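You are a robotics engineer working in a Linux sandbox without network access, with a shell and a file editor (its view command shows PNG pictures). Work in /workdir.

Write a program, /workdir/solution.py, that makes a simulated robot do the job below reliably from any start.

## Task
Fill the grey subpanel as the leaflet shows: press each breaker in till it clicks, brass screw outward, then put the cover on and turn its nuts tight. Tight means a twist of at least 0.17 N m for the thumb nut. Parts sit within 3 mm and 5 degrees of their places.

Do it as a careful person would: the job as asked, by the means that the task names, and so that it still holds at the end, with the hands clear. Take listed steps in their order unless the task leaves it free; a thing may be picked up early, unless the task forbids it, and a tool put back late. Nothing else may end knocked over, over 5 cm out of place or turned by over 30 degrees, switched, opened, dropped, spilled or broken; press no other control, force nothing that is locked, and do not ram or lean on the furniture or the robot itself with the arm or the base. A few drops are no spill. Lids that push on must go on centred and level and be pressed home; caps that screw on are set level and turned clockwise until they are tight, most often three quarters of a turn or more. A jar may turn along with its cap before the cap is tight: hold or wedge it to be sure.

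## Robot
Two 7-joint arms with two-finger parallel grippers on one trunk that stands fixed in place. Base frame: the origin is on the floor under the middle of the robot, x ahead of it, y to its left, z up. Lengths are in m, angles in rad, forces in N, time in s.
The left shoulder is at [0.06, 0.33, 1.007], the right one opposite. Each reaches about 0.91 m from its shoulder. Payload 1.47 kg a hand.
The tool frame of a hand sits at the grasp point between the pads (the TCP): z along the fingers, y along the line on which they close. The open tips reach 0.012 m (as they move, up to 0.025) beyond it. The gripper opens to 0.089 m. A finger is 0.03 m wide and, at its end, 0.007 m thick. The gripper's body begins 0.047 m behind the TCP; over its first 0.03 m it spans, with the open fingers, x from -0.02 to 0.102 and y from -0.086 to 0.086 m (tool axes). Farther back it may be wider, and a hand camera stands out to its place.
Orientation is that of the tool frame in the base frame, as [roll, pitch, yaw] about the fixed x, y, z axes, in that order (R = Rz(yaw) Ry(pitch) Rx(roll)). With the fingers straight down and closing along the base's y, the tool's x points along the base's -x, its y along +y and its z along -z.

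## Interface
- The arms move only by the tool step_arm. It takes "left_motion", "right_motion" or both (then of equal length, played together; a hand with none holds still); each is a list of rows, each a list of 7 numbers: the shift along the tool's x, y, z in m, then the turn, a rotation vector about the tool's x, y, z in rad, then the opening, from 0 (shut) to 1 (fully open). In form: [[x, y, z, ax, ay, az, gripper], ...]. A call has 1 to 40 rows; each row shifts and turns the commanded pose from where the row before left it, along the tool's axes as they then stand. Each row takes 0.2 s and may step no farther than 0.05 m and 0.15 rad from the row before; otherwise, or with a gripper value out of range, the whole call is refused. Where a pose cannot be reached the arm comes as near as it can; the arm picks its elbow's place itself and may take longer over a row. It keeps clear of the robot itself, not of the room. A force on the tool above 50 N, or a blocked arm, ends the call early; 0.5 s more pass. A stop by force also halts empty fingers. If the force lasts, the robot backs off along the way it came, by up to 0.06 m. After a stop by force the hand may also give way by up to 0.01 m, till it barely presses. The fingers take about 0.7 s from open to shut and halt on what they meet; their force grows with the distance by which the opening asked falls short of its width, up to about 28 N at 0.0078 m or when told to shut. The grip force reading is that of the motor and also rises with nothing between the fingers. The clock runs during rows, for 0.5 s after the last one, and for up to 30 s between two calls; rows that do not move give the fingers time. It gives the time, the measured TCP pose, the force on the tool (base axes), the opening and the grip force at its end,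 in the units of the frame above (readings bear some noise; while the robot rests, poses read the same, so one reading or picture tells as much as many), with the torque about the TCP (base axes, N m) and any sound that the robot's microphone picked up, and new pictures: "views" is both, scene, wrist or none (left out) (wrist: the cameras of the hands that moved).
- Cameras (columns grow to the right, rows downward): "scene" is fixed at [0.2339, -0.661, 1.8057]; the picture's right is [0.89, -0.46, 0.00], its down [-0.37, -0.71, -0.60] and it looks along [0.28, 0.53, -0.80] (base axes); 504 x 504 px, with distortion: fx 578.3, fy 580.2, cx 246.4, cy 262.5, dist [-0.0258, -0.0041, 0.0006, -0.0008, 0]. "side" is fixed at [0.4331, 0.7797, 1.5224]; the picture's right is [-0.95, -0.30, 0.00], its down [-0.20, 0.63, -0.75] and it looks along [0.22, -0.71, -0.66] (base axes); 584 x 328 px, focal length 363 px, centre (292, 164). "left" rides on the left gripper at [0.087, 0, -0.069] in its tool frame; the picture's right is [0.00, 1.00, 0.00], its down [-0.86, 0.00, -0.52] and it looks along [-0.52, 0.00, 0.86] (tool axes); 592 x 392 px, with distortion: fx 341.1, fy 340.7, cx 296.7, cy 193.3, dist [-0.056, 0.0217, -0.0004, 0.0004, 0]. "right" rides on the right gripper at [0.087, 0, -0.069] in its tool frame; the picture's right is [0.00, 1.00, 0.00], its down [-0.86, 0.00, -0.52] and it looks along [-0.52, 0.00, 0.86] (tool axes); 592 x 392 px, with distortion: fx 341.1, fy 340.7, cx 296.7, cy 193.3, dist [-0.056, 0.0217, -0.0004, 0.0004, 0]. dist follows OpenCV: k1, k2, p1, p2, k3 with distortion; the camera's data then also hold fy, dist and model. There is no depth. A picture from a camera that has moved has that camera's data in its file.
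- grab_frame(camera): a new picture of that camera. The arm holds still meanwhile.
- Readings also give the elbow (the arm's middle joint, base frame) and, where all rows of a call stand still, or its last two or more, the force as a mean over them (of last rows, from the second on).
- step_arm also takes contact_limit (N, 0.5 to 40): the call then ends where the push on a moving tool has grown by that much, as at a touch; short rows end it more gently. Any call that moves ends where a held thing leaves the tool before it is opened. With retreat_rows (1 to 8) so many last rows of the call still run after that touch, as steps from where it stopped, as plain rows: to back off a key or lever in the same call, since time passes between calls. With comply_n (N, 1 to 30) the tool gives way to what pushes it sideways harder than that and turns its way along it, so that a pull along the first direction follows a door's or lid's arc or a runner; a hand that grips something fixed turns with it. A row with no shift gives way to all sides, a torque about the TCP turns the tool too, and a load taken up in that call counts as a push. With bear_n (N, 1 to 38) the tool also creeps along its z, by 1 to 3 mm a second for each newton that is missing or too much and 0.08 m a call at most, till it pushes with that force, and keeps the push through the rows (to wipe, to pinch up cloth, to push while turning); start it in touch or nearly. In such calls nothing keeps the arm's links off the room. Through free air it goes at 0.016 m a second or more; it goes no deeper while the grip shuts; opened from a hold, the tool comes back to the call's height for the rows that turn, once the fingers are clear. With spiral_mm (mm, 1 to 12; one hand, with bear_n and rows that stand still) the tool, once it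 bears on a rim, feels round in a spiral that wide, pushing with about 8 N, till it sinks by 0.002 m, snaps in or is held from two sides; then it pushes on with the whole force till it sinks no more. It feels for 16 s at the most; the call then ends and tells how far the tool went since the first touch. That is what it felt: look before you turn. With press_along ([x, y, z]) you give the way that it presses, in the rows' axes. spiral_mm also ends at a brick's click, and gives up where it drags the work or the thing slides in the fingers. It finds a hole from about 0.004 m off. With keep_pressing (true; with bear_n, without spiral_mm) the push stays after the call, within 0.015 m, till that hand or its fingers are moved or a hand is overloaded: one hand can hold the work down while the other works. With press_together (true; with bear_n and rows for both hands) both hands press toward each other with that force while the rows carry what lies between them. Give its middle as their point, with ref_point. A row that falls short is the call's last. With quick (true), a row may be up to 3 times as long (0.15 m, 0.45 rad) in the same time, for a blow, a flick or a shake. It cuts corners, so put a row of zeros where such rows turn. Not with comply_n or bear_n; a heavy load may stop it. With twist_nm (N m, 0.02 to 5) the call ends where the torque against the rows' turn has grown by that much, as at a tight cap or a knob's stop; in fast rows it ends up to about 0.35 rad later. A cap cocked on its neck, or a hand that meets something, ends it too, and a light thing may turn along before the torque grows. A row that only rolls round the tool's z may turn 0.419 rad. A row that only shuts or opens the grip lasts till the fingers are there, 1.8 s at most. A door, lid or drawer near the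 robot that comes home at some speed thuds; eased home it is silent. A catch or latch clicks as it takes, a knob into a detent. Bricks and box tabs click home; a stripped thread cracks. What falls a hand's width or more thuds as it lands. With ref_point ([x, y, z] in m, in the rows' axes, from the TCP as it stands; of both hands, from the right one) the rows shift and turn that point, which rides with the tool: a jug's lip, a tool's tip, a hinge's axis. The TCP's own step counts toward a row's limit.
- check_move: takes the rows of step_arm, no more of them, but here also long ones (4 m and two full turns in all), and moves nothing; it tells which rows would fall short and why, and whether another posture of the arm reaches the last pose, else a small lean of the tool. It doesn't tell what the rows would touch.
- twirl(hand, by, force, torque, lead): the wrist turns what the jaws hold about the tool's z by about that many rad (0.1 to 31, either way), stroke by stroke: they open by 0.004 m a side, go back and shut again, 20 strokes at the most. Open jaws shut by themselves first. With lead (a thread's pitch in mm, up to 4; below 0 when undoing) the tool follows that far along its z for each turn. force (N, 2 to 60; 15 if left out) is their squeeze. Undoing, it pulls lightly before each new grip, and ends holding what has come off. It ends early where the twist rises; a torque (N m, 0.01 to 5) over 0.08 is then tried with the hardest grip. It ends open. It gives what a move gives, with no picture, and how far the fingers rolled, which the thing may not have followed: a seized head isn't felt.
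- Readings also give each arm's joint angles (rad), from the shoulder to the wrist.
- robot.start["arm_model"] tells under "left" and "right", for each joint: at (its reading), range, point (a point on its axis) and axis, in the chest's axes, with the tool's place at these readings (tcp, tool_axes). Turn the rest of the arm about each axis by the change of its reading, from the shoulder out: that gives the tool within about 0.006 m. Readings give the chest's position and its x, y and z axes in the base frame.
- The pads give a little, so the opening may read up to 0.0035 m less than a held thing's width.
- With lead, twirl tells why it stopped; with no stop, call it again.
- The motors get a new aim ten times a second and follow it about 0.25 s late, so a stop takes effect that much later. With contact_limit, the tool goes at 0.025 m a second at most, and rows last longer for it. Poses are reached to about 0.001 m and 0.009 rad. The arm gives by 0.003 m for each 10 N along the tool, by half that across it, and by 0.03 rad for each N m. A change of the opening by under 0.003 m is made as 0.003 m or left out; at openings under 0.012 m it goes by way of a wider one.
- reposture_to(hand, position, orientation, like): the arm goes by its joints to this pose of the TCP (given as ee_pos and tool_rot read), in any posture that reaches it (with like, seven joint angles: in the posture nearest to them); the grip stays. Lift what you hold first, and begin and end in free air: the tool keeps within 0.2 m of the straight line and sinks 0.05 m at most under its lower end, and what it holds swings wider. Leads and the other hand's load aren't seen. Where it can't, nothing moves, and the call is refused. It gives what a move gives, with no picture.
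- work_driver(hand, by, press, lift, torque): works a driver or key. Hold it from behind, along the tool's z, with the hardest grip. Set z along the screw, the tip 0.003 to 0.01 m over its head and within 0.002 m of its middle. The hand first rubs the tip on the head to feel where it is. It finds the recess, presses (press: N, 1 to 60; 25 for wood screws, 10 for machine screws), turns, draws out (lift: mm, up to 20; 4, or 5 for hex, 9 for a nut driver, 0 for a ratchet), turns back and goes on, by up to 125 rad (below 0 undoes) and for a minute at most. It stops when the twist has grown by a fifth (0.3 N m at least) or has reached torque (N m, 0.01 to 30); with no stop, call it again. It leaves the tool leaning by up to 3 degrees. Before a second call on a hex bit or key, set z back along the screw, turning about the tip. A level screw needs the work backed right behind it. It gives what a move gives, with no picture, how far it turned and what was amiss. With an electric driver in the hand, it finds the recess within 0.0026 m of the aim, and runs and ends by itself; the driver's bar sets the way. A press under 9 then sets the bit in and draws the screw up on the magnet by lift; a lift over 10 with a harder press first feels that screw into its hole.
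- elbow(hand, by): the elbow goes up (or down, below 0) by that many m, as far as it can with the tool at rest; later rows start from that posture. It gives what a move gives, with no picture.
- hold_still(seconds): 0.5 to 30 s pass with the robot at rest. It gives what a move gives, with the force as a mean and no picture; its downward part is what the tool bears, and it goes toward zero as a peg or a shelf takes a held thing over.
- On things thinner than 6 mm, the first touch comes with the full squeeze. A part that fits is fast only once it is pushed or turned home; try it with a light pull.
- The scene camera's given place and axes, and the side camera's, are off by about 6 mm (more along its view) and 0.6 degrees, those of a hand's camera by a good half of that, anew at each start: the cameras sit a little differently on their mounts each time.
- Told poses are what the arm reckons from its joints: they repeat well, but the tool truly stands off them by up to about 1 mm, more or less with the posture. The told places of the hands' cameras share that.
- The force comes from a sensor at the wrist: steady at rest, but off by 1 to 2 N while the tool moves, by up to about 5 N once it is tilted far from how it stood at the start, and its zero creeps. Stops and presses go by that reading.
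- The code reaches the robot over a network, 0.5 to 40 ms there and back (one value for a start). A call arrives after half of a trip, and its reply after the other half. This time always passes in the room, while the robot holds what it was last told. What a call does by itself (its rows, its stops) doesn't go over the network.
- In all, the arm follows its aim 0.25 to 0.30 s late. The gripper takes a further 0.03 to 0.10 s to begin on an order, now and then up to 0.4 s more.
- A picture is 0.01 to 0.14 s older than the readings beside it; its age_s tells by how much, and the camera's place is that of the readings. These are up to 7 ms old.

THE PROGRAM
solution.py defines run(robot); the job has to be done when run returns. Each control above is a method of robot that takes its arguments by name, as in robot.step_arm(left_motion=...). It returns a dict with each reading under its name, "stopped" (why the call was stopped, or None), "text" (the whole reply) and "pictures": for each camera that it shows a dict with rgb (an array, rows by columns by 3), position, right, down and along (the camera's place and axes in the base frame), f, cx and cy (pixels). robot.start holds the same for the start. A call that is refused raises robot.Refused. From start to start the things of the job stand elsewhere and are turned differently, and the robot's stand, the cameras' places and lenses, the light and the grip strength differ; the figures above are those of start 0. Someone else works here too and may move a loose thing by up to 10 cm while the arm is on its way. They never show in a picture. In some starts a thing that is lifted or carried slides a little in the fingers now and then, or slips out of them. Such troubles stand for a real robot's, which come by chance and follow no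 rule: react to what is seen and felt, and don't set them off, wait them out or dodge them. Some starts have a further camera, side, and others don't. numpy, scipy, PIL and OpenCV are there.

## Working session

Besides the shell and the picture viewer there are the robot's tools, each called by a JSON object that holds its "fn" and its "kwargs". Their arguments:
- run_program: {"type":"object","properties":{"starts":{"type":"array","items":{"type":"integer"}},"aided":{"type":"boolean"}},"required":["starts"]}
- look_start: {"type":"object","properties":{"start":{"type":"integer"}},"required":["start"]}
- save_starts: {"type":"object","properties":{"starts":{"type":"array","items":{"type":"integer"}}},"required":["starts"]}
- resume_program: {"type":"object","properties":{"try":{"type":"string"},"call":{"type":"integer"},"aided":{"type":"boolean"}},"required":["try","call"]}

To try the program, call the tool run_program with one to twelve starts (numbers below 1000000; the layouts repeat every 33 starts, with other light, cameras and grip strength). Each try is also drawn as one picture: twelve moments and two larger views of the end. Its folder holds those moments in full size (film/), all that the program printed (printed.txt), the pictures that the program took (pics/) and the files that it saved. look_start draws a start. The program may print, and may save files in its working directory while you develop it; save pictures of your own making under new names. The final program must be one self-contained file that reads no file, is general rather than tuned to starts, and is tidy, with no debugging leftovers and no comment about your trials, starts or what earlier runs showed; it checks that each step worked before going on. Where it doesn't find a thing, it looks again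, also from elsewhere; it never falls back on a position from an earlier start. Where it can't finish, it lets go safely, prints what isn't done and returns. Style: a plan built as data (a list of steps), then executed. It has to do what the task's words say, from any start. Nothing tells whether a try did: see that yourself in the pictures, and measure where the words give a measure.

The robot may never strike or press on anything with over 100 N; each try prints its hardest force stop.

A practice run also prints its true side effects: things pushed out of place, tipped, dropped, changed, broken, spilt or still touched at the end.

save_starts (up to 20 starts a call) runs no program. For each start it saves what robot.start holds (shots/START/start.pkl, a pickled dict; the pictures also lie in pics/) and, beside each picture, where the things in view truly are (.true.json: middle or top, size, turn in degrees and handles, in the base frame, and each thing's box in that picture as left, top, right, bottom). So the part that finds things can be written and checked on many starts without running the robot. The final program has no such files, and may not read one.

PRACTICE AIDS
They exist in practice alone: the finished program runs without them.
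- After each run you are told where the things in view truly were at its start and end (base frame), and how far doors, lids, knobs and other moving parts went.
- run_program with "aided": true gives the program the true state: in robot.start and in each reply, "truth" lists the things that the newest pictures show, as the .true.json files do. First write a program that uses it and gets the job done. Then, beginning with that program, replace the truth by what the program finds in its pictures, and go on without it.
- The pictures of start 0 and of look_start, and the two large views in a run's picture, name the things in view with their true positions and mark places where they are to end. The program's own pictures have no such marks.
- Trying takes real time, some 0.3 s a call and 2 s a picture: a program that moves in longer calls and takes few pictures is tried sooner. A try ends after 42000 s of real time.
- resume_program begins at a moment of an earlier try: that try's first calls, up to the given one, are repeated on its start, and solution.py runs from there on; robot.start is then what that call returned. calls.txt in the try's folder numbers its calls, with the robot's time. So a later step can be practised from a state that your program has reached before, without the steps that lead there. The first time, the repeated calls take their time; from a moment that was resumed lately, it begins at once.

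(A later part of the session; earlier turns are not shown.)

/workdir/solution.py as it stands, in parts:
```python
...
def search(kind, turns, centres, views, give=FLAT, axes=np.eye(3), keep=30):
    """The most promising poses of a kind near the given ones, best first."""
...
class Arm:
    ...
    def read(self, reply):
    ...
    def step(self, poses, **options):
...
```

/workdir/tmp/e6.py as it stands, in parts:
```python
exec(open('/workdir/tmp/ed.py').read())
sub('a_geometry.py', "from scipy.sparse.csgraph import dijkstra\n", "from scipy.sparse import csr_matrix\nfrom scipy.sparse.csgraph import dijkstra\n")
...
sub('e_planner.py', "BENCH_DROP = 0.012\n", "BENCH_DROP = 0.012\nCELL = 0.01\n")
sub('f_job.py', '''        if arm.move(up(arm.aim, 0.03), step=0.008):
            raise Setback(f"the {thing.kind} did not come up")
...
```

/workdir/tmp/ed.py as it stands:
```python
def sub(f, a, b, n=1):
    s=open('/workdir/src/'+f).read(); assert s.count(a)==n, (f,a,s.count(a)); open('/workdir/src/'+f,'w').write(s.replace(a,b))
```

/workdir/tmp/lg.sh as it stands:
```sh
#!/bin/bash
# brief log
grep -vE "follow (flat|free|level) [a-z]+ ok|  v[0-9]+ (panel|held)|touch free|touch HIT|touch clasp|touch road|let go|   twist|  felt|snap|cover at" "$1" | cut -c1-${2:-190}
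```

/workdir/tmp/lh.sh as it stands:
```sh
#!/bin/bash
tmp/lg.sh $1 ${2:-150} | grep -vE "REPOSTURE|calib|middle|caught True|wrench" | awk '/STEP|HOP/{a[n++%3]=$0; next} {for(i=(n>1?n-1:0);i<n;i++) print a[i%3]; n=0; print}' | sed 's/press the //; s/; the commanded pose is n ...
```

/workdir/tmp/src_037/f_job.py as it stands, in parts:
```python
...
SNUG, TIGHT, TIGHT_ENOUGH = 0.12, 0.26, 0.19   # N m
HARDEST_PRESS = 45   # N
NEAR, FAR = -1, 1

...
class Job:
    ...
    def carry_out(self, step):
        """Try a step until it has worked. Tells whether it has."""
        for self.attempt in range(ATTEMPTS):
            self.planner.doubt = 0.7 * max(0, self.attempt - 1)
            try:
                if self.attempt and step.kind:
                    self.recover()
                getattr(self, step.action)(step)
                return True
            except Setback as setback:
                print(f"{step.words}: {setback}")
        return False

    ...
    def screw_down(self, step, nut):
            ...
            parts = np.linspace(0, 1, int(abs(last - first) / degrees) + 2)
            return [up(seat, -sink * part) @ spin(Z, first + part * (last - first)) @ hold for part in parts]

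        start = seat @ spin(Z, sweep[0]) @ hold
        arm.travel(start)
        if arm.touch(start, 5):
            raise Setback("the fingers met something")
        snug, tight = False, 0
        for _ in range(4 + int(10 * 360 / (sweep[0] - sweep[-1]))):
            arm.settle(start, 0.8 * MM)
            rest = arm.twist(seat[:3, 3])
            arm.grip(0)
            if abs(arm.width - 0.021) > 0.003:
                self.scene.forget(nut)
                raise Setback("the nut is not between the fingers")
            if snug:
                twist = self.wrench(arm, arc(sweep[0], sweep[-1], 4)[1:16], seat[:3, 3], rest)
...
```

```bash
cd /workdir && for s in 314 315 316 317; do echo == $s; tmp/lh.sh runs/038_start$s/log.txt 150 | grep -vE "SLID|forget" | head -70; done
```

```text
== 314
  114 c52 STEP find the parts real 157
  114 c52  parts {} [] level 739.9
  149 c54  HOP main [571.6 280.7 775.2] tilt 0 left final c1.3 w50/59 lean 25>25 wind 17>28 slack 309>144
main breaker into slot 1 of the near row: things do not lie as they did
  152 c56  RECOVER 1 v25
  166 c63  recovered; missing {}
 1062 c706  HOP cover [770.  301.5 765.9] tilt 0 left final c3.6 w12/32 lean 25>25 wind -97>-70 slack 10>24
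 1076 c713  INJECT cover row 4 of 18 [710.2 241.6 854. ]
put the cover on: the cover slipped from the fingers
 1078 c714  RECOVER 1 v119
 1096 c723   v122 found cover [727.4 271.7 782.3] tilt 8 trust 0.90/0.7 truth[-0.4  0.3  0.7] tilt 8 real 1714
 1096 c723  recovered; missing {}
 1096 c724  HOP cover [727.4 271.7 782.3] tilt 8 left final c1.5 w12/32 lean 33>25 wind -97>-70 slack 53>24
 1126 c729  INJECT cover row 8 of 18 [707.2 151.6 853.7]
put the cover on: the cover slipped from the fingers
 1129 c730  RECOVER 2 v123
 1141 c737   v126 follow flat nut FAILED [0. 0. 0. 0. 0. 0.] e0.38 c0.47 s0.56  truth[ 0.2 -0.2 -0. ] tilt 0
 1141 c737   v126 found cover [705.6 179.6 803.7] tilt 20 trust 0.85/0.7 truth[-0.6  0.4  0.3] tilt 20 real 1780
 1226 c770   v140 found nut [576.9 134.2 746.8] tilt 0 trust 0.91/0.6 truth[ 0.1 -0.2  0.2] tilt 0 real 1905
 1280 c781   v143 found nut [576.8 134.  746.9] tilt 0 trust 0.96/0.6 truth[ 0.2 -0.   0.1] tilt 0 real 1967
 1280 c781  recovered; missing {}
 1343 c810  HOP nut [ 543.1 -151.5  746.9] tilt 0 right final c0.6 w22/36 lean 25>25 wind -7>-11 slack 309>235
 1358 c818  INJECT nut row 3 of 16 [ 603.2 -212.1  777.4]
 1359 c819   LOST nut at [ 622.6 -221.7  777.2] w 22.0>34.0 g 0.2 None
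turn nut 1 tight: the nut slipped from the fingers
 1359 c819  RECOVER 1 v149
 1389 c830   v152 found nut [ 588.  -194.7  747. ] tilt 0 trust 0.92/0.6 truth[-20.  208.7   0. ] tilt 0 real 2098
 1417 c838   v155 found nut [ 588.1 -194.8  747.1] tilt 0 trust 0.93/0.6 truth[-20.1 208.8  -0.1] tilt 0 real 2132
 1417 c838  recovered; missing {}
 1661 c975  HOP nut [576.8 134.  746.9] tilt 0 left final c0.6 w22/36 lean 25>25 wind 7>-9 slack 272>221
 1675 c982  INJECT nut row 10 of 12 [626.9 114.  847.4]
 1678 c983    ! thud 
 1678 c983   LOST nut at [616.5 104.4 847.2] w 21.7>33.6 g 0.0 None
turn nut 2 tight: the nut slipped from the fingers
 1678 c983  RECOVER 1 v164
 1697 c992   v167 found nut [689.8 175.2 747.1] tilt 180 trust 0.83/0.6 truth[ 0.2  0.8 -0.1] tilt 180 real 2525
 1726 c1000   v170 found nut [689.9 175.5 747. ] tilt 180 trust 0.82/0.6 truth[0.1 0.5 0. ] tilt 180 real 2553
 1726 c1000  recovered; missing {}
 1963 c1132  HOP nut [ 588.1 -194.8  747.1] tilt 0 right final c0.6 w22/36 lean 25>25 wind -11>-11 slack 279>53
 1978 c1140  INJECT nut row 9 of 16 [ 718.  -224.7  824. ]
 1980 c1141   LOST nut at [ 717.2 -224.7  846.9] w 21.7>34.0 g 0.0 None
turn nut 3 tight: the nut slipped from the fingers
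 1980 c1141  RECOVER 1 v179
 1994 c1148   v182 found nut [ 734.2 -253.5  747.4] tilt 180 trust 0.80/0.6 truth[-114.2  113.5   65.6] tilt 0 real 2922
 2019 c1156   v185 found nut [ 734.2 -253.6  747.7] tilt 180 trust 0.78/0.6 truth[-114.2  113.6   65.3] tilt 0 real 2947
 2019 c1156  recovered; missing {}
 2076 c1178  HOP nut [656.2 324.2 750.2] tilt 90 left stage [576.  46.] tilt 0 c23.2 w22/36 lean 35>55 wind 89>-28 slack 144>285
turn nut 3 tight: things do not lie as they did
 2096 c1181  RECOVER 2 v190
 2118 c1190  recovered; missing {}
 2123 c1193  HOP nut [653.2 330.8 749. ] tilt 90 left stage [660.3 298.1] tilt 55 c37.2 w22/36 lean 0>35 wind 40>-103 slack 130>107
turn nut 3 tight: the nut did not stay where it was put
 2164 c1210  RECOVER 3 v197
 2180 c1218   v200 found nut [659.3 282.6 746.9] tilt 180 trust 0.77/0.6 truth[-0.3  0.4  0.1] tilt 180 real 3152
 2260 c1258   v217 found nut [659.4 282.8 747. ] tilt 180 trust 0.77/0.6 truth[-0.4  0.2  0. ] tilt 180 real 3233
 2260 c1258  recovered; missing {}
 2314 c1280  HOP nut [718.8 286.5 750.8] tilt 90 left stage [630. 208.] tilt 0 c24.1 w22/36 lean 35>55 wind -82>-23 slack 60>291
turn nut 3 tight: the fingers met something
 2340 c1285  RECOVER 4 v222
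 2354 c1292  recovered; missing {}
 2654 c1465  HOP nut [ 734.2 -253.6  747.7] tilt 180 right stage [ 678.5 -348.5] tilt 90 c56.2 w22/36 lean 55>35 wind 16>74 slack 198>79
 2675 c1473  INJECT nut row 5 of 19 [ 690.9 -260.7  780.5]
 2677 c1474   LOST nut at [ 687.5 -267.8  781.7] w 21.7>33.6 g 0.0 None
turn nut 4 tight: the nut slipped from the fingers
 2677 c1474  RECOVER 1 v237
 2695 c1484   v240 found nut [ 675.7 -265.8  747. ] tilt 180 trust 0.78/0.6 truth[-55.7 125.8  66. ] tilt 0 real 3831
 2723 c1492   v243 found nut [ 676.  -265.9  746.9] tilt 180 trust 0.78/0.6 truth[-56.  125.9  66.1] tilt 0 real 3860
 2723 c1492  recovered; missing {}
 2810 c1533  HOP nut [575.3 -31.1 747.4] tilt 0 left final c0.6 w22/36 lean 25>25 wind 22>-3 slack 191>42
 3076 c1704 least grip force while holding 15.5
== 315
  115 c52 STEP find the parts real 158
  115 c52  parts {} [] level 740.9
  217 c109  HOP double [598.  170.2 776.6] tilt 0 left stage [618. 178.] tilt 0 c6.7 w50/59 lean 25>25 wind 1>116 slack 265>104
  226 c112   v31 follow flat double FAILED [0. 0. 0. 0. 0. 0.] e0.21 c0.02 s0.38  truth[-3.  80.8 -0.6] tilt 0
double breaker into slot 3 of the far row: things do not lie as they did
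  226 c112  RECOVER 1 v31
  247 c120   v34 found double [595.6 251.7 775.6] tilt 0 trust 0.86/0.6 truth[-0.6 -0.7  0.4] tilt 0 real 551
  298 c128   v37 found double [595.9 251.8 775.4] tilt 0 trust 0.82/0.6 truth[-0.9 -0.8  0.6] tilt 0 real 616
  298 c128  recovered; missing {}
 1153 c713  HOP cover [770.9 302.9 767.4] tilt 0 left final c4.0 w12/32 lean 25>25 wind -97>-70 slack 9>24
 1166 c719  INJECT cover row 15 of 18 [710.9  22.4 854.6]
put the cover on: the cover slipped from the fingers
 1170 c720  RECOVER 1 v122
 1182 c727   v125 found cover [710.3  42.4 832.7] tilt 1 trust 0.87/0.7 truth[-1.3 -0.4 -0.7] tilt 1 real 1829
 1182 c727  recovered; missing {}
 1182 c728  HOP cover [710.3  42.4 832.7] tilt 1 left final c0.9 w12/32 lean 31>30 wind -76>-71 slack 54>31
 1219 c734  INJECT cover row 2 of 4 [710.3   1.7 854.6]
put the cover on: the cover slipped from the fingers
 1220 c735  RECOVER 2 v126
 1233 c742   v129 found cover [710.8  29.7 832.4] tilt 1 trust 0.75/0.7 truth[-0.8 -0.7  0.6] tilt 1 real 1905
 1233 c742  recovered; missing {}
 1296 c773  HOP nut [537.3  40.5 747.1] tilt 0 right final c0.6 w22/36 lean 25>25 wind 15>14 slack 219>234
 1318 c782  INJECT nut row 25 of 27 [ 637.2 -159.7  848.4]
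 1324 c783    ! thud 
 1324 c783   LOST nut at [ 617.4 -138.4  849. ] w 22.0>33.8 g 0.0 None
turn nut 1 tight: the nut slipped from the fingers
 1324 c783  RECOVER 1 v135
 1396 c821   v152 found nut [ 650.4 -174.6  747.7] tilt 0 trust 0.88/0.6 truth[ 0.6  0.6 -0.7] tilt 0 real 2126
 1448 c830   v155 found nut [ 650.9 -174.5  747.2] tilt 0 trust 0.91/0.6 truth[ 0.1  0.5 -0.2] tilt 0 real 2180
 1448 c830  recovered; missing {}
 1699 c963  HOP nut [569.5 106.4 748. ] tilt 0 left final c0.6 w22/36 lean 25>25 wind -8>9 slack 268>220
 1719 c978  INJECT nut row 7 of 17 [661.3 167.2 778.4]
 1721 c979   LOST nut at [666.2 167.5 778.3] w 22.0>33.8 g 0.1 None
turn nut 2 tight: the nut slipped from the fingers
 1721 c979  RECOVER 1 v164
 1743 c989   v167 found nut [647.1 170.1 746.9] tilt 0 trust 0.95/0.6 truth[-1.1 -1.1  0.1] tilt 0 real 2576
 1776 c997   v170 found nut [647.3 170.5 747.1] tilt 0 trust 0.87/0.6 truth[-1.3 -1.5 -0.1] tilt 0 real 2610
 1776 c997  recovered; missing {}
 2016 c1134  HOP nut [565.5 -38.1 746.9] tilt 0 right final c0.6 w22/36 lean 25>25 wind -14>1 slack 240>52
 2032 c1142  INJECT nut row 14 of 25 [ 684.1 -238.   778.4]
 2036 c1143   LOST nut at [ 704.8 -227.9  778. ] w 21.6>33.8 g 0.2 None
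turn nut 3 tight: the nut slipped from the fingers
 2036 c1143  RECOVER 1 v179
 2052 c1151   v182 found nut [ 685.1 -276.5  747.6] tilt 180 trust 0.81/0.6 truth[-34.1 102.5  -0.6] tilt 0 real 2986
 2078 c1159   v185 found nut [ 685.5 -276.7  747.5] tilt 180 trust 0.71/0.6 truth[-34.5 102.7  -0.5] tilt 0 real 3013
 2078 c1159  recovered; missing {}
 2540 c1544  HOP nut [ 685.5 -276.7  747.5] tilt 180 right stage [ 624.  -372.5] tilt 90 c56.9 w22/36 lean 55>35 wind -13>79 slack 246>148
 2565 c1552  INJECT nut row 19 of 23 [ 670.  -336.5  781.8]
 2570 c1553   LOST nut at [ 664.9 -346.2  780.5] w 22.0>33.8 g 0.2 None
turn nut 4 tight: the nut slipped from the fingers
 2570 c1553  RECOVER 1 v194
 2589 c1563   v197 found nut [ 673.5 -309.8  747. ] tilt 0 trust 0.94/0.6 truth[136.5 169.8  66. ] tilt 0 real 3779
 2614 c1571   v200 found nut [ 673.4 -309.9  747.1] tilt 0 trust 0.94/0.6 truth[136.6 169.9  65.9] tilt 0 real 3804
 2614 c1571  recovered; missing {}
 2623 c1574  HOP nut [ 673.4 -309.9  747.1] tilt 0 right final c4.9 w22/36 lean 45>45 wind -21>6 slack 252>19
 2883 c1734 least grip force while holding 15.0
 2883 c1734 END [] 0 drift [0.3 0.6 1.5] real 4177 cpu 544 rss 590
== 316
  108 c50 STEP find the parts real 150
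  108 c50  parts {} [] level 741.0
  815 c525  HOP blue [ 689.1 -259.7  776.9] tilt 0 right final c1.7 w25/34 lean 25>25 wind -21>-30 slack 185>130
blue breaker into slot 5 of the near row: the blue does not sit on its seat
  862 c566  RECOVER 1 v95
  877 c572   v98 found blue [675.  -33.6 791.4] tilt 11 trust 0.86/0.7 truth[ 1.   0.6 -0.4] tilt 11 real 1438
  929 c580   v101 found blue [675.1 -33.5 791.5] tilt 11 trust 0.84/0.7 truth[ 0.9  0.5 -0.5] tilt 11 real 1514
  929 c580  recovered; missing {}
 1206 c767  HOP cover [769.8 302.3 766.9] tilt 0 left final c3.7 w12/32 lean 25>25 wind -97>-70 slack 10>25
 1224 c779  INJECT cover row 5 of 18 [700.2 222.  855. ]
put the cover on: the cover slipped from the fingers
 1226 c780  RECOVER 1 v129
 1253 c791   v132 found cover [706.6 239.  789.9] tilt 12 trust 0.87/0.7 truth[0.4 0.  0.1] tilt 12 real 1958
 1253 c791  recovered; missing {}
 1253 c792  HOP cover [706.6 239.  789.9] tilt 12 left final c1.9 w12/32 lean 37>25 wind -96>-70 slack 74>25
 1288 c801  INJECT cover row 13 of 17 [696.5  39.5 854.6]
put the cover on: the cover slipped from the fingers
 1291 c802  RECOVER 2 v133
 1303 c809   v136 follow flat nut FAILED [0. 0. 0. 0. 0. 0.] e0.26 c0.34 s0.40  truth[ 1.  -0.3 -0.4] tilt 0
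 1303 c809   v136 found cover [696.4  65.8 833.3] tilt 1 trust 0.88/0.7 truth[-0.4 -0.8 -0.3] tilt 1 real 2030
 1386 c842   v150 found nut [577.2  77.4 747.4] tilt 0 trust 0.95/0.6 truth[-0.2 -0.4 -0.4] tilt 0 real 2170
 1442 c852   v153 found nut [577.5  77.1 747.8] tilt 0 trust 0.94/0.6 truth[-0.5 -0.1 -0.8] tilt 0 real 2226
 1442 c852  recovered; missing {}
 1457 c854  HOP cover [696.4  65.8 833.3] tilt 1 right final c1.1 w12/32 lean 29>30 wind 67>75 slack 34>44
put the cover on: things do not lie as they did
 1465 c858  RECOVER 3 v154
 1536 c896  recovered; missing {}
 1591 c923  HOP nut [530.3 -46.4 747.6] tilt 0 right final c0.6 w22/36 lean 25>25 wind 1>-5 slack 276>234
 1606 c932  INJECT nut row 9 of 23 [ 629.6 -216.8  778.5]
 1609 c933   LOST nut at [ 649.9 -217.1  779.4] w 21.6>33.8 g 0.1 None
turn nut 1 tight: the nut slipped from the fingers
 1609 c933  RECOVER 1 v177
 1632 c943   v180 found nut [ 602.9 -193.3  751. ] tilt 90 trust 0.83/0.6 truth[-69.9 206.3  -4. ] tilt 0 real 2438
 1661 c951   v183 found nut [ 603.4 -193.6  751.2] tilt 90 trust 0.89/0.6 truth[-70.4 206.6  -4.2] tilt 0 real 2469
 1661 c951  recovered; missing {}
 1913 c1089  HOP nut [576.8  77.  747.8] tilt 0 left final c0.6 w22/36 lean 25>25 wind 11>9 slack 249>221
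 1930 c1099  INJECT nut row 14 of 17 [647.6 127.8 848.5]
 1933 c1100    ! thud 
 1933 c1100   LOST nut at [627.7 108.2 848.6] w 21.6>33.8 g 0.1 None
turn nut 2 tight: the nut slipped from the fingers
 1933 c1100  RECOVER 1 v192
 1955 c1109   v195 found nut [659.9 135.  748.2] tilt 0 trust 0.90/0.6 truth[ 0.1 -1.  -1.2] tilt 0 real 2864
 1987 c1117   v198 found nut [659.8 135.  747.1] tilt 0 trust 0.97/0.6 truth[ 0.2 -1.  -0.1] tilt 0 real 2903
 1987 c1117  recovered; missing {}
 2216 c1231  HOP nut [659.8 135.  747.1] tilt 0 left stage [624. 208.] tilt 0 c10.3 w22/36 lean 20>20 wind -60>15 slack 149>241
 2244 c1239  INJECT nut row 5 of 12 [657.6 159.7 778.5]
 2246 c1240   LOST nut at [655.  165.  778.6] w 22.0>33.8 g 0.1 None
turn nut 3 tight: the nut slipped from the fingers
 2246 c1240  RECOVER 1 v207
 2269 c1250   v210 found nut [660.1 155.3 747.5] tilt 0 trust 0.97/0.6 truth[-0.1 -0.3 -0.5] tilt 0 real 3270
 2303 c1258   v213 found nut [660.2 155.4 747.1] tilt 0 trust 0.95/0.6 truth[-0.2 -0.4 -0.1] tilt 0 real 3307
 2303 c1258  recovered; missing {}
 2614 c1450  HOP nut [ 603.4 -193.6  751.2] tilt 90 right stage [ 627.2 -314.5] tilt 55 c38.6 w22/36 lean 15>50 wind 107>-85 slack 149>202
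 2634 c1457  INJECT nut row 33 of 36 [ 663.8 -293.4  781.1]
 2642 c1458   LOST nut at [ 653.1 -303.5  780.9] w 21.2>33.5 g 0.1 None
turn nut 4 tight: the nut slipped from the fingers
 2642 c1458  RECOVER 1 v225
 2664 c1468   v228 found nut [ 667.  -275.8  747.9] tilt 0 trust 0.93/0.6 truth[-47.  135.8  65.1] tilt 0 real 3804
 2690 c1476   v231 found nut [ 667.3 -276.   747.6] tilt 0 trust 0.95/0.6 truth[-47.3 136.   65.4] tilt 0 real 3828
 2690 c1476  recovered; missing {}
 2699 c1479  HOP nut [ 667.3 -276.   747.6] tilt 0 right final c4.7 w22/36 lean 45>45 wind -17>7 slack 257>20
 2958 c1641 least grip force while holding 15.9
 2958 c1641 END [] 0 drift [0.3 0.6 1.3] real 4184 cpu 606 rss 580
== 317
  109 c50 STEP find the parts real 148
  109 c50  parts {} [] level 740.3
 1012 c672  HOP cover [769.5 302.1 766.3] tilt 0 left final c3.3 w12/32 lean 25>25 wind -97>-70 slack 11>24
 1029 c683  INJECT cover row 13 of 18 [710.5  62.1 854.2]
put the cover on: the cover slipped from the fingers
 1033 c684  RECOVER 1 v113
 1045 c691   v116 follow flat nut FAILED [0. 0. 0. 0. 0. 0.] e0.34 c0.66 s0.23  truth[-0.1 -0.5 -0.8] tilt 0
 1045 c691   v116 found cover [711.3  95.6 832. ] tilt 1 trust 0.87/0.7 truth[-0.3  0.4 -0. ] tilt 1 real 1663
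 1045 c691   v116 found nut [564.4 116.7 750.8] tilt 90 trust 0.88/0.6 truth[ 3.6 -1.7 -3.8] tilt 0 real 1675
 1097 c699   v119 found nut [568.7 115.  747.1] tilt 0 trust 0.94/0.6 truth[-0.7  0.  -0.1] tilt 0 real 1725
 1097 c699  recovered; missing {}
 1097 c700  HOP cover [711.2  95.6 831.6] tilt 2 left final c0.9 w12/32 lean 32>30 wind -78>-71 slack 72>32
put the cover on: things do not lie as they did
 1111 c702  RECOVER 2 v120
 1129 c711  recovered; missing {}
 1129 c712  HOP cover [725.8  82.3 832.1] tilt 1 left final c1.3 w12/32 lean 31>30 wind -86>-71 slack 35>32
 1143 c717  INJECT cover row 3 of 6 [715.8  22.3 854.2]
put the cover on: the cover slipped from the fingers
 1144 c718  RECOVER 3 v124
 1145 c719    !  stopped in row 1 (left hand): the held thing left the tool
 1162 c727   v127 found cover [716.2  45.  832.4] tilt 1 trust 0.88/0.7 truth[-0.2 -0.  -0.4] tilt 1 real 1824
 1230 c756  recovered; missing {}
 1236 c758  HOP cover [716.2  45.  832.4] tilt 1 left final c1.1 w12/32 lean 26>25 wind -75>-70 slack 44>24
put the cover on: things do not lie as they did
 1243 c762  RECOVER 4 v142
 1255 c768  recovered; missing {}
 1344 c837  HOP nut [556.1   3.9 747.4] tilt 0 right final c0.6 w22/36 lean 25>25 wind -8>14 slack 227>234
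 1360 c846  INJECT nut row 11 of 23 [ 616.2 -216.3  777.8]
 1363 c847   LOST nut at [ 637.6 -215.9  777.8] w 21.7>34.1 g 0.1 None
turn nut 1 tight: the nut slipped from the fingers
 1363 c847  RECOVER 1 v154
 1384 c857   v157 found nut [ 598.1 -198.   747.5] tilt 0 trust 0.89/0.6 truth[-51.1 247.   -0.5] tilt 0 real 2108
 1414 c865   v160 found nut [ 598.2 -198.1  747. ] tilt 0 trust 0.92/0.6 truth[-51.2 247.1  -0. ] tilt 0 real 2142
 1414 c865  recovered; missing {}
 1667 c1006  HOP nut [547.   49.7 747.2] tilt 0 left final c0.6 w22/36 lean 25>25 wind 1>3 slack 263>222
 1682 c1015  INJECT nut row 14 of 16 [637.7 119.4 847.8]
 1686 c1016    ! thud 
 1686 c1016   LOST nut at [617.8  99.9 848. ] w 22.0>34.1 g 0.1 None
turn nut 2 tight: the nut slipped from the fingers
 1686 c1016  RECOVER 1 v169
 1708 c1025   v172 found nut [646.9 177.5 747.9] tilt 180 trust 0.77/0.6  real 2537
 1737 c1033   v175 found nut [646.7 178.1 747.6] tilt 180 trust 0.78/0.6  real 2566
 1737 c1033  recovered; missing {}
 1985 c1174  HOP nut [ 598.2 -198.1  747. ] tilt 0 right final c0.6 w22/36 lean 25>25 wind -4>12 slack 271>52
 1999 c1182  INJECT nut row 9 of 16 [ 708.4 -218.2  824.4]
 2002 c1183   LOST nut at [ 708.3 -218.4  847.3] w 22.0>34.1 g 0.0 None
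turn nut 3 tight: the nut slipped from the fingers
 2002 c1183  RECOVER 1 v184
 2015 c1190   v187 found nut [ 708.5 -220.6  747.2] tilt 0 trust 0.89/0.6  real 2948
 2042 c1198   v190 found nut [ 708.5 -221.   747.2] tilt 0 trust 0.93/0.6  real 2977
 2042 c1198  recovered; missing {}
 2311 c1356  HOP nut [647.4 177.9 747.6] tilt 180 left stage [645.5 335.1] tilt 90 c56.9 w22/36 lean 55>35 wind -41>93 slack 256>167
 2326 c1364  INJECT nut row 12 of 35 [686.8 297.8 781. ]
 2330 c1365   LOST nut at [687.3 297.8 781. ] w 22.0>34.1 g 0.0 None
turn nut 4 tight: the nut slipped from the fingers
 2330 c1365  RECOVER 1 v199
 2351 c1375   v202 found nut [677.3 302.4 747.5] tilt 180 trust 0.78/0.6  real 3407
 2380 c1383   v205 found nut [677.5 302.5 747.7] tilt 180 trust 0.78/0.6  real 3437
 2380 c1383  recovered; missing {}
 2429 c1407  HOP nut [652.8 274.3 750.7] tilt 90 left stage [642.1 214.1] tilt 55 c37.1 w22/36 lean 5>40 wind -37>-96 slack 146>135
turn nut 4 tight: things do not lie as they did
 2443 c1410  RECOVER 2 v210
 2459 c1419  recovered; missing {}
 2464 c1422  HOP nut [654.4 269.  750.2] tilt 90 left stage [678.1 273.9] tilt 55 c37.2 w22/36 lean 5>40 wind -55>110 slack 139>65
 2499 c1439   v217 follow flat nut FAILED [0. 0. 0. 0. 0. 0.] e0.23 c0.64 s0.27  truth[-0.   6.  -3.3] tilt 180
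turn nut 4 tight: the nut did not stay where it was put
 2499 c1439  RECOVER 3 v217
 2524 c1447   v220 found nut [678.4 286.4 747.7] tilt 180 trust 0.76/0.6 truth[-0.4 -0.4 -0.7] tilt 180 real 3613
 2595 c1485   v237 found nut [678.2 286.3 747.5] tilt 180 trust 0.79/0.6 truth[-0.2 -0.3 -0.5] tilt 180 real 3685
 2595 c1485  recovered; missing {}
```

View /workdir/runs/038_start317/film.png

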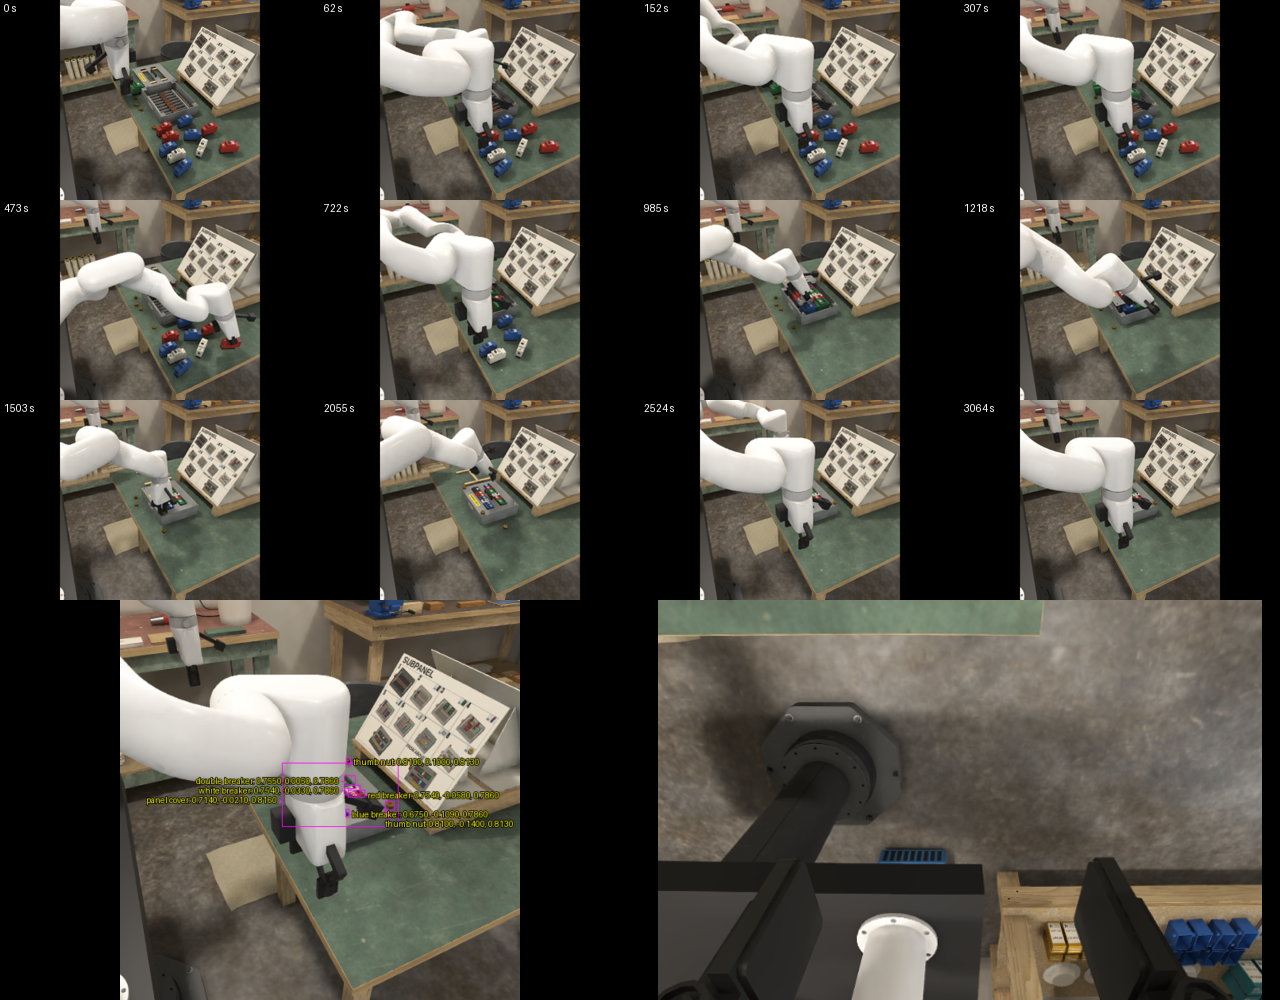

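```bash
cd /workdir && for s in 314 315 316 317; do echo == $s; grep -E "wrench|felt|END" runs/038_start$s/log.txt | tail -16 | awk '{printf "%s %s %s | ", $3,$4,$5} END{print ""}'; done; tmp/lh.sh runs/038_start317/log.txt 150 | tail -12; cat runs/038_start317/printed.txt | tail -20; ls runs/038_start317 | grep -v "^v\|^state"
```

```text
== 314
felt right -0.8 | felt right -0.6 | felt right -0.8 | wrench 0.21  | wrench 0.24  | felt right -1.1 | wrench 0.22  | wrench 0.22  | felt left -0.0 | wrench 0.31  | wrench 0.25  | felt right -0.3 | wrench 0.25  | wrench 0.26  | felt left 0.2 | END [] 0 | 
== 315
wrench 0.05  | wrench 0.03  | wrench 0.01  | wrench 0.02  | wrench 0.04  | wrench 0.02  | wrench 0.05  | wrench 0.04  | wrench 0.02  | wrench 0.23  | wrench 0.27  | felt right -1.3 | wrench 0.33  | wrench 0.23  | felt left -0.6 | END [] 0 | 
== 316
felt right -1.7 | felt right -1.5 | felt right -1.9 | wrench 0.23  | wrench 0.23  | felt right -2.0 | wrench 0.29  | wrench 0.27  | felt left -1.3 | wrench 0.26  | wrench 0.24  | felt right -1.5 | wrench 0.25  | wrench 0.23  | felt left -0.8 | END [] 0 | 
== 317
felt right 0.1 | felt right 0.8 | felt right 0.3 | wrench 0.24  | wrench 0.22  | felt right -0.0 | wrench 0.26  | wrench 0.28  | felt left -0.4 | wrench 0.25  | wrench 0.30  | felt right 0.1 | wrench 0.29  | wrench 0.20  | felt left -0.2 | END [] 0 | 
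 2670 c1518  recovered; missing {}
 2709 c1539  HOP nut [675.7 330.9 748. ] tilt 0 left final c0.7 w22/36 lean 25>25 wind 5>14 slack 210>40
 2726 c1547   forget nut [675.4 331.4 747.9] truth[ 0.6 -1.4  3.1] tilt 90
turn nut 4 tight: the fingers did not close on the nut
 2726 c1547  RECOVER 5 v250
 2746 c1557   v253 found nut [676.3 330.7 750.7] tilt 90 trust 0.90/0.6 truth[-0.3 -0.7  0.3] tilt 90 real 3852
 2746 c1557   forget nut [676.3 330.7 750.7] truth[-0.3 -0.7  0.3] tilt 90
 2769 c1565   v256 found nut [676.1 331.  750.9] tilt 90 trust 0.90/0.6 truth[-0.1 -1.   0.1] tilt 90 real 3878
 2769 c1565  recovered; missing {}
 2814 c1587  HOP nut [673.8 320.2 747.7] tilt 0 left final c0.6 w22/36 lean 25>25 wind 37>8 slack 196>41
 3064 c1743 least grip force while holding 15.5
 3064 c1743 END [] 0 drift [0.3 0.5 1.3] real 4270 cpu 561 rss 587
undone 0
calls.txt
film
film.png
log.txt
pics
printed.txt
solution.py
```

```bash
cd /workdir && awk '/STEP turn nut 3/,/STEP turn nut 4/' runs/038_start315/log.txt | grep -vE "follow|panel|REPOSTURE" | cut -c1-170 | sed -n 8,75p; grep -c "wrench 0.0" runs/03[678]*/log.txt
```

```text
 2032 c1142  INJECT nut row 14 of 25 [ 684.1 -238.   778.4]
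 2036 c1143   LOST nut at [ 704.8 -227.9  778. ] w 21.6>33.8 g 0.2 None
turn nut 3 tight: the nut slipped from the fingers
 2036 c1143  RECOVER 1 v179
 2037 c1144   touch clasp w 0.0 open 0.0 g 22.7
 2037 c1144   forget nut [ 704.8 -227.9  778.2] truth[-53.8  53.9 -31.2] tilt 0
 2052 c1151   v182 found nut [ 685.1 -276.5  747.6] tilt 180 trust 0.81/0.6 truth[-34.1 102.5  -0.6] tilt 0 real 2986
 2052 c1151   forget nut [ 685.1 -276.5  747.6] truth[-34.1 102.5  -0.6] tilt 0
 2078 c1159   v185 found nut [ 685.5 -276.7  747.5] tilt 180 trust 0.71/0.6 truth[-34.5 102.7  -0.5] tilt 0 real 3013
 2078 c1159  recovered; missing {}
 2087 c1161   cover at [-0.2  0.6 62.4 -0.   0.  -0.1] e0.96
 2087 c1162  HOP nut [ 650.9 -174.5  747.2] tilt 0 right final c4.6 w22/36 lean 20>20 wind 71>-17 slack 154>43
 2095 c1164   touch free [-0.4  0.8  0.8] F [ 1.   0.7 -1.6]  q [-11  32  22 103  12  41 -78]
 2100 c1166   touch free [-0.7  0.9 -0.3] F [ 0.9  0.4 -1.7]  q [ -9  38  20 104  12  34 -81]
 2103 c1169   touch clasp w 21.6 open 19.6 g 17.0
 2103 c1169   touch road 7 22 rise at [ 740.6 -224.5  801.7]
 2112 c1174   v188 held nut [ 0.8 -0.3 -0.1 -0.   0.   0. ] e0.83 c0.73 s0.17 tilt 0.5 truth[-0.6  0.3  0.5] tilt 0
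 2120 c1179   touch free [ 0.2 -0.1  0. ] F [ 0.9 -0.7 -1.4] seat[  -0.1   -0.2   15.9   -0.5   -0.  -120.1] q [ 25  54 -15  62   8  47  13]
 2120 c1180   v189 held nut [-0.1  0.1  0.1 -0.  -0.1  0. ] e0.82 c0.81 s0.16 tilt 0.7 truth[-0.6  0.8  1.1] tilt 1
 2126 c1185   touch HIT [ 0.4 -0.2 15.6] F [ 0.5 -0.5 -1.4] seat[   0.4   -0.5    9.7   -0.2   -0.5 -120.2] q [ 25  54 -15  63   8  45  13]
 2130 c1188   caught True [2.8, -1.9, -0.3]
 2130 c1188   let go seat [  -0.2   -0.6    9.8   -0.1   -0.4 -120.2] F [ 0.6  0.3 -1.6]
 2142 c1196   touch free [-0.1  0.3  0.5] F [ 1.4  0.9 -2.3]  q [ -8  67  32  49   6  54 -74]
 2142 c1196    twist 0.096 F [ 1.4  0.9 -2.3] g 0.0 turn 69
 2146 c1198    twist stop stopped in row 14 (r
 2149 c1200    twist 0.086 F [ 1.2  0.9 -2.2] g 0.1 turn 69
 2151 c1202    twist 0.063 F [-2.6  0.7 -2.3] g 28.1 turn 65
 2152 c1203    twist 0.079 F [-1.8  0.3 -2.3] g 28.0 turn 60
 2153 c1204    twist 0.078 F [-1.9  0.4 -2.4] g 27.4 turn 56
 2154 c1205    twist 0.058 F [-1.9  0.6 -2.5] g 27.8 turn 51
 2155 c1206    twist 0.052 F [-1.5  0.2 -2.2] g 27.7 turn 47
 2156 c1207    twist 0.070 F [-1.9  0.3 -2. ] g 27.8 turn 42
 2157 c1208    twist 0.070 F [-1.8  0.5 -2.1] g 28.0 turn 38
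 2158 c1209    twist 0.083 F [-1.8  0.1 -1.9] g 28.2 turn 33
 2159 c1210    twist 0.074 F [-1.8  0.  -1.9] g 28.1 turn 28
 2160 c1211    twist 0.079 F [-4.  -0.1 -1.7] g 27.3 turn 23
 2161 c1212    twist 0.081 F [-3.7 -0.1 -1.7] g 27.9 turn 18
 2162 c1213    twist 0.068 F [-2.9  0.8 -1.6] g 27.9 turn 13
 2163 c1214    twist 0.102 F [-3.2  0.2 -1.8] g 28.3 turn 8
 2164 c1215    twist 0.082 F [-2.9  0.6 -1.5] g 27.8 turn 4
 2165 c1216    twist 0.087 F [-2.9  0.  -1.5] g 27.7 turn -1
 2166 c1217    twist 0.087 F [ 1.  -0.9 -1.6] g 0.0 turn -1
 2166 c1217   wrench 0.02
 2168 c1219    twist 0.108 F [ 1.5  0.8 -2.2] g 0.1 turn 69
 2173 c1221    twist stop stopped in row 13 (r
 2176 c1223    twist 0.086 F [ 1.3  0.8 -2.2] g 0.1 turn 69
 2178 c1225    twist 0.095 F [-2.4  0.5 -2.1] g 28.0 turn 65
 2179 c1226    twist 0.096 F [-2.2  0.8 -1.6] g 28.1 turn 60
 2180 c1227    twist 0.108 F [-2.   0.5 -2.1] g 28.3 turn 56
 2181 c1228    twist 0.098 F [-2.   0.5 -1.7] g 28.8 turn 52
 2182 c1229    twist 0.090 F [-2.   0.2 -1.9] g 27.5 turn 47
 2183 c1230    twist 0.099 F [-2.   0.6 -1.6] g 28.0 turn 42
 2184 c1231    twist 0.103 F [-1.8  0.1 -1.5] g 27.6 turn 37
 2184 c1232    twist 0.110 F [-0.8  1.4 -1.7] g 27.6 turn 33
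 2186 c1233    twist 0.100 F [-0.8  1.3 -1.8] g 27.9 turn 28
 2186 c1234    twist 0.083 F [-1.7  2.  -1.5] g 27.5 turn 23
 2187 c1235    twist 0.074 F [-1.1  2.1 -1.6] g 27.8 turn 18
 2188 c1236    twist 0.080 F [-1.4  2.6 -1.5] g 27.9 turn 13
 2189 c1237    twist 0.082 F [-1.2  2.4 -1.3] g 27.5 turn 8
 2190 c1238    twist 0.081 F [-1.2  2.7 -1.2] g 27.7 turn 4
 2191 c1239    twist 0.084 F [-1.7  2.2 -1.1] g 27.3 turn -2
 2193 c1240    twist 0.087 F [ 1.1 -0.9 -1.3] g 0.0 turn -2
 2193 c1240   wrench 0.02
 2195 c1241    twist 0.108 F [ 1.5  0.7 -2.2] g 0.0 turn 69
 2199 c1243    twist stop stopped in row 14 (r
 2202 c1245    twist 0.118 F [ 1.5  0.6 -2.1] g 0.0 turn 69
 2204 c1247    twist 0.122 F [-0.4  2.  -1.3] g 27.8 turn 65
 2205 c1248    twist 0.130 F [-0.5  2.4 -2. ] g 28.7 turn 61
runs/036_start200/log.txt:0
runs/036_start301/log.txt:0
runs/036_start306/log.txt:0
runs/036_start307/log.txt:0
runs/036_start308/log.txt:0
runs/036_start309/log.txt:0
runs/037_start307/log.txt:13
runs/037_start308/log.txt:0
runs/037_start310/log.txt:12
runs/037_start311/log.txt:0
runs/037_start312/log.txt:2
runs/037_start313/log.txt:0
runs/038_start314/log.txt:0
runs/038_start315/log.txt:13
runs/038_start316/log.txt:0
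runs/038_start317/log.txt:0
```

```bash
cd /workdir && for r in 037_start307 037_start310 038_start315 038_start316; do awk '/STEP turn nut/{if(n)printf "%d brisk-stops %d wrench %d calls | ", s,w,substr($2,2)-c; n=1;s=0;w=0;c=substr($2,2)} /twist stop/{s++} /wrench/{w++} /END/{printf "%d brisk-stops %d wrench %d calls\n", s,w,substr($2,2)-c}' runs/$r/log.txt; done; grep -h "not come tight" runs/03*/log.txt | wc -l;  awk '/STEP turn nut 3/,/STEP turn nut 4/' runs/038_start316/log.txt | grep -cE "twist 0.* g 0"; awk '/STEP turn nut 3/,/STEP turn nut 4/' runs/038_start316/log.txt | grep -E "twist|wrench" | tail -30 | cut -c1-100
```

```text
1 brisk-stops 2 wrench 135 calls | 1 brisk-stops 2 wrench 128 calls | 14 brisk-stops 15 wrench 376 calls | 1 brisk-stops 2 wrench 159 calls
1 brisk-stops 2 wrench 123 calls | 1 brisk-stops 2 wrench 115 calls | 13 brisk-stops 14 wrench 343 calls | 1 brisk-stops 2 wrench 167 calls
1 brisk-stops 2 wrench 188 calls | 1 brisk-stops 2 wrench 171 calls | 14 brisk-stops 15 wrench 411 calls | 1 brisk-stops 2 wrench 194 calls
1 brisk-stops 2 wrench 167 calls | 1 brisk-stops 2 wrench 143 calls | 1 brisk-stops 2 wrench 219 calls | 1 brisk-stops 2 wrench 195 calls
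0
10
 2577 c1413    twist 0.102 F [3.7 1.6 0.8] g 28.3 turn 43
 2578 c1414    twist -0.019 F [1.1 0.9 0.7] g 28.4 turn 38
 2578 c1415    twist 0.052 F [1.5 0.9 1.1] g 27.7 turn 33
 2579 c1416    twist 0.021 F [0.7 0.4 1.2] g 28.3 turn 29
 2580 c1417    twist 0.167 F [0.3 0.7 1. ] g 27.7 turn 24
 2581 c1418    twist 0.227 F [0.6 0.9 1.1] g 28.1 turn 19
 2582 c1419    twist 0.077 F [0.6 0.8 0.8] g 28.1 turn 14
 2583 c1420    twist 0.121 F [-0.6  1.2  1.1] g 28.1 turn 9
 2584 c1421    twist 0.125 F [1.3 2.9 0.8] g 28.1 turn 4
 2585 c1422    twist -0.039 F [-1.   2.7  0.8] g 27.8 turn -1
 2586 c1423    twist -0.042 F [0.3 0.5 1.1] g 0.1 turn -1
 2586 c1423   wrench 0.26
 2588 c1424    twist 0.001 F [0.3 0.7 1. ] g 0.0 turn 69
 2590 c1426    twist 0.055 F [2.8 1.2 0.9] g 27.5 turn 65
 2591 c1427    twist 0.074 F [2.7 1.3 1.2] g 27.9 turn 61
 2592 c1428    twist 0.116 F [3.6 2.3 1. ] g 27.7 turn 57
 2593 c1429    twist 0.218 F [3.9 1.9 0.9] g 28.1 turn 52
 2594 c1430    twist 0.141 F [0.5 0.5 0.7] g 28.2 turn 48
 2594 c1431    twist 0.139 F [0.5 1.  1.2] g 28.3 turn 43
 2595 c1432    twist 0.075 F [2.4 1.7 1. ] g 27.8 turn 38
 2596 c1433    twist 0.027 F [0.6 1.2 1.3] g 27.5 turn 33
 2597 c1434    twist 0.006 F [0.3 1.1 1.1] g 27.9 turn 28
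 2598 c1435    twist 0.083 F [-1.4  2.2  0.8] g 27.8 turn 24
 2599 c1436    twist 0.073 F [-0.6  2.9  0.7] g 28.1 turn 19
 2600 c1437    twist 0.189 F [-1.9  2.5  0.9] g 28.2 turn 14
 2601 c1438    twist 0.159 F [-1.4  2.8  0.9] g 27.1 turn 9
 2602 c1439    twist 0.145 F [-1.4  3.6  0.8] g 27.8 turn 4
 2603 c1440    twist 0.103 F [0.4 4.4 0.8] g 28.3 turn -1
 2605 c1441    twist -0.064 F [0.3 0.7 0.9] g 0.0 turn -1
 2605 c1441   wrench 0.24
```

```bash
cd /workdir && python - <<'E'
exec(open('tmp/ed.py').read())
sub('f_job.py','for _ in range(4 + int(10 * 360 / (sweep[0] - sweep[-1]))):','for _ in range(4 + int(MOST_TURNS * 360 / (sweep[0] - sweep[-1]))):')
sub('f_job.py','HARDEST_PRESS = 45   # N\n','MOST_TURNS = 15\nHARDEST_PRESS = 45   # N\n')
sub('f_job.py','''            except Setback as setback:
                print(f"{step.words}: {setback}")''','''            except (Setback, ValueError) as setback:
                print(f"{step.words}: {setback}")''')
sub('f_job.py','''            except Setback as setback:
                print(f"clearing up: {setback}")''','''            except (Setback, ValueError) as setback:
                print(f"clearing up: {setback}")''')
E
./build.sh; python - <<'E'
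import ast,re,collections
src=open('/workdir/solution.py').read(); t=ast.parse(src)
words=collections.Counter(re.findall(r'[A-Za-z_]\w*',src))
names=set()
for n in ast.walk(t):
    if isinstance(n,(ast.FunctionDef,ast.ClassDef)): names.add(n.name)
    if isinstance(n,ast.Name) and isinstance(n.ctx,ast.Store): names.add(n.id)
    if isinstance(n,ast.Attribute) and isinstance(n.ctx,ast.Store): names.add(n.attr)
    if isinstance(n,ast.alias): names.add(n.asname or n.name)
    if isinstance(n,ast.arg): names.add(n.arg)
print('once:',[n for n in names if words[n]<2])
print('long:',[(i+1,len(l)) for i,l in enumerate(src.split('\n')) if len(l)>122])
print(len(src.split('\n')))
print([l for l in src.split('\n') if re.search(r'open\(|pickle|truth|imwrite|trial|start \d',l)])
E
grep -n -B3 "^# -------" solution.py | head -60; tail -c 200 solution.py | od -c | tail -3
```

```text
once: []
long: [(389, 123), (1387, 125), (1411, 125), (1568, 123), (1984, 123)]
1998
[]
22-X, Y, Z = np.eye(3)
23-
24-
25:# ---------------------------------------------------------------- poses (4 x 4, metres and degrees)
--
82-    return np.array(list(itertools.product(*map(np.atleast_1d, axes))), float)
83-
84-
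85:# ---------------------------------------------------------------- shapes (given in millimetres)
--
353-        return room
354-
355-
356:# ---------------------------------------------------------------- the gripper
--
387-    wrist = ring(0, 0, 55, np.arange(-260, -76, 26), 18) * MM
388-    stroke = tip((millimetres - 9) * MM) - tip(millimetres * MM)
389-    return skin(boxes[0:2] + boxes[4:6], 0.004) + stroke * Z, np.vstack([skin(boxes[2:4] + boxes[6:8], 0.01), body, wrist])
390:# ---------------------------------------------------------------- vision
--
693-    steps = np.random.default_rng(0).normal(size=(count, 6)) * spread
694-    steps = steps @ np.kron(np.eye(2), axes.T)
695-    return Rotation.from_rotvec(steps[:, 3:]).as_matrix() @ thing.pose[:3, :3], thing.centre + steps[:, :3]
696:# ---------------------------------------------------------------- what is where
--
924-    return inside(thing.centre[None], [other for other in others if other.kind != "panel"])[0]
925-
926-
927:# ---------------------------------------------------------------- the arms
--
1191-    return shift(np.array(point) - place(pose, [-PAD_HALF, 0, tip(width)])) @ pose
1192-
1193-
1194:# ---------------------------------------------------------------- choosing grasps and places
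--
1535-        return max(options, key=lambda option: option[0])[1:]
1536-
1537-
1538:# ---------------------------------------------------------------- the job
0000260   i   s       f   i   l   l   e   d       a   n   d       c   l
0000300   o   s   e   d   .   "   )  \n
0000310
```

```bash
cd /workdir && for f in src/a_geometry.py src/b_vision.py; do printf '\n\n' >> $f; done; ./build.sh; awk 'length>120{print FILENAME":"FNR": "$0}' src/*.py; grep -n -B3 "^# -------" solution.py | sed -n 15,26p
```

```text
src/a_geometry.py:87: # Colour of a surface: mean and spread of log(red / green) and log(blue / green), less the fingers', and log(brightness).
src/a_geometry.py:389:     return skin(boxes[0:2] + boxes[4:6], 0.004) + stroke * Z, np.vstack([skin(boxes[2:4] + boxes[6:8], 0.01), body, wrist])
src/e_planner.py:138:         self.worktop = ConvexHull(np.vstack([place(t.pose, t.shape.corners)[:, :2] for t in self.scene.things])).equations
src/e_planner.py:194:                 later = min(landing(arm, onward[arm], spot, terrain, most=12).min(initial=np.inf if seats or attitude else 0)
src/e_planner.py:218:                 return count and self.first_feasible(self.staged(near[count - 1], self.takes(near[count - 1]), [], 0, thing))
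src/e_planner.py:275:             pose = shift(-np.r_[place(pose, thing.shape.centre)[:2], place(pose, thing.shape.corners)[:, 2].min()]) @ pose
src/f_job.py:31: GROPING = np.array([(0, 0), (0, 0), (1, 0), (-1, 0), (0, 1), (0, -1), (1, 1), (-1, -1), (1, -1), (-1, 1), (2, 0), (-2, 0)])
src/f_job.py:447:         """Turn on by small steps until the nut is tight, and let go. Gives the greatest twist, less the sensor's drift."""
--
389-    return skin(boxes[0:2] + boxes[4:6], 0.004) + stroke * Z, np.vstack([skin(boxes[2:4] + boxes[6:8], 0.01), body, wrist])
390-
391-
392:# ---------------------------------------------------------------- vision
--
697-    return Rotation.from_rotvec(steps[:, 3:]).as_matrix() @ thing.pose[:3, :3], thing.centre + steps[:, :3]
698-
699-
700:# ---------------------------------------------------------------- what is where
--
928-    return inside(thing.centre[None], [other for other in others if other.kind != "panel"])[0]
```

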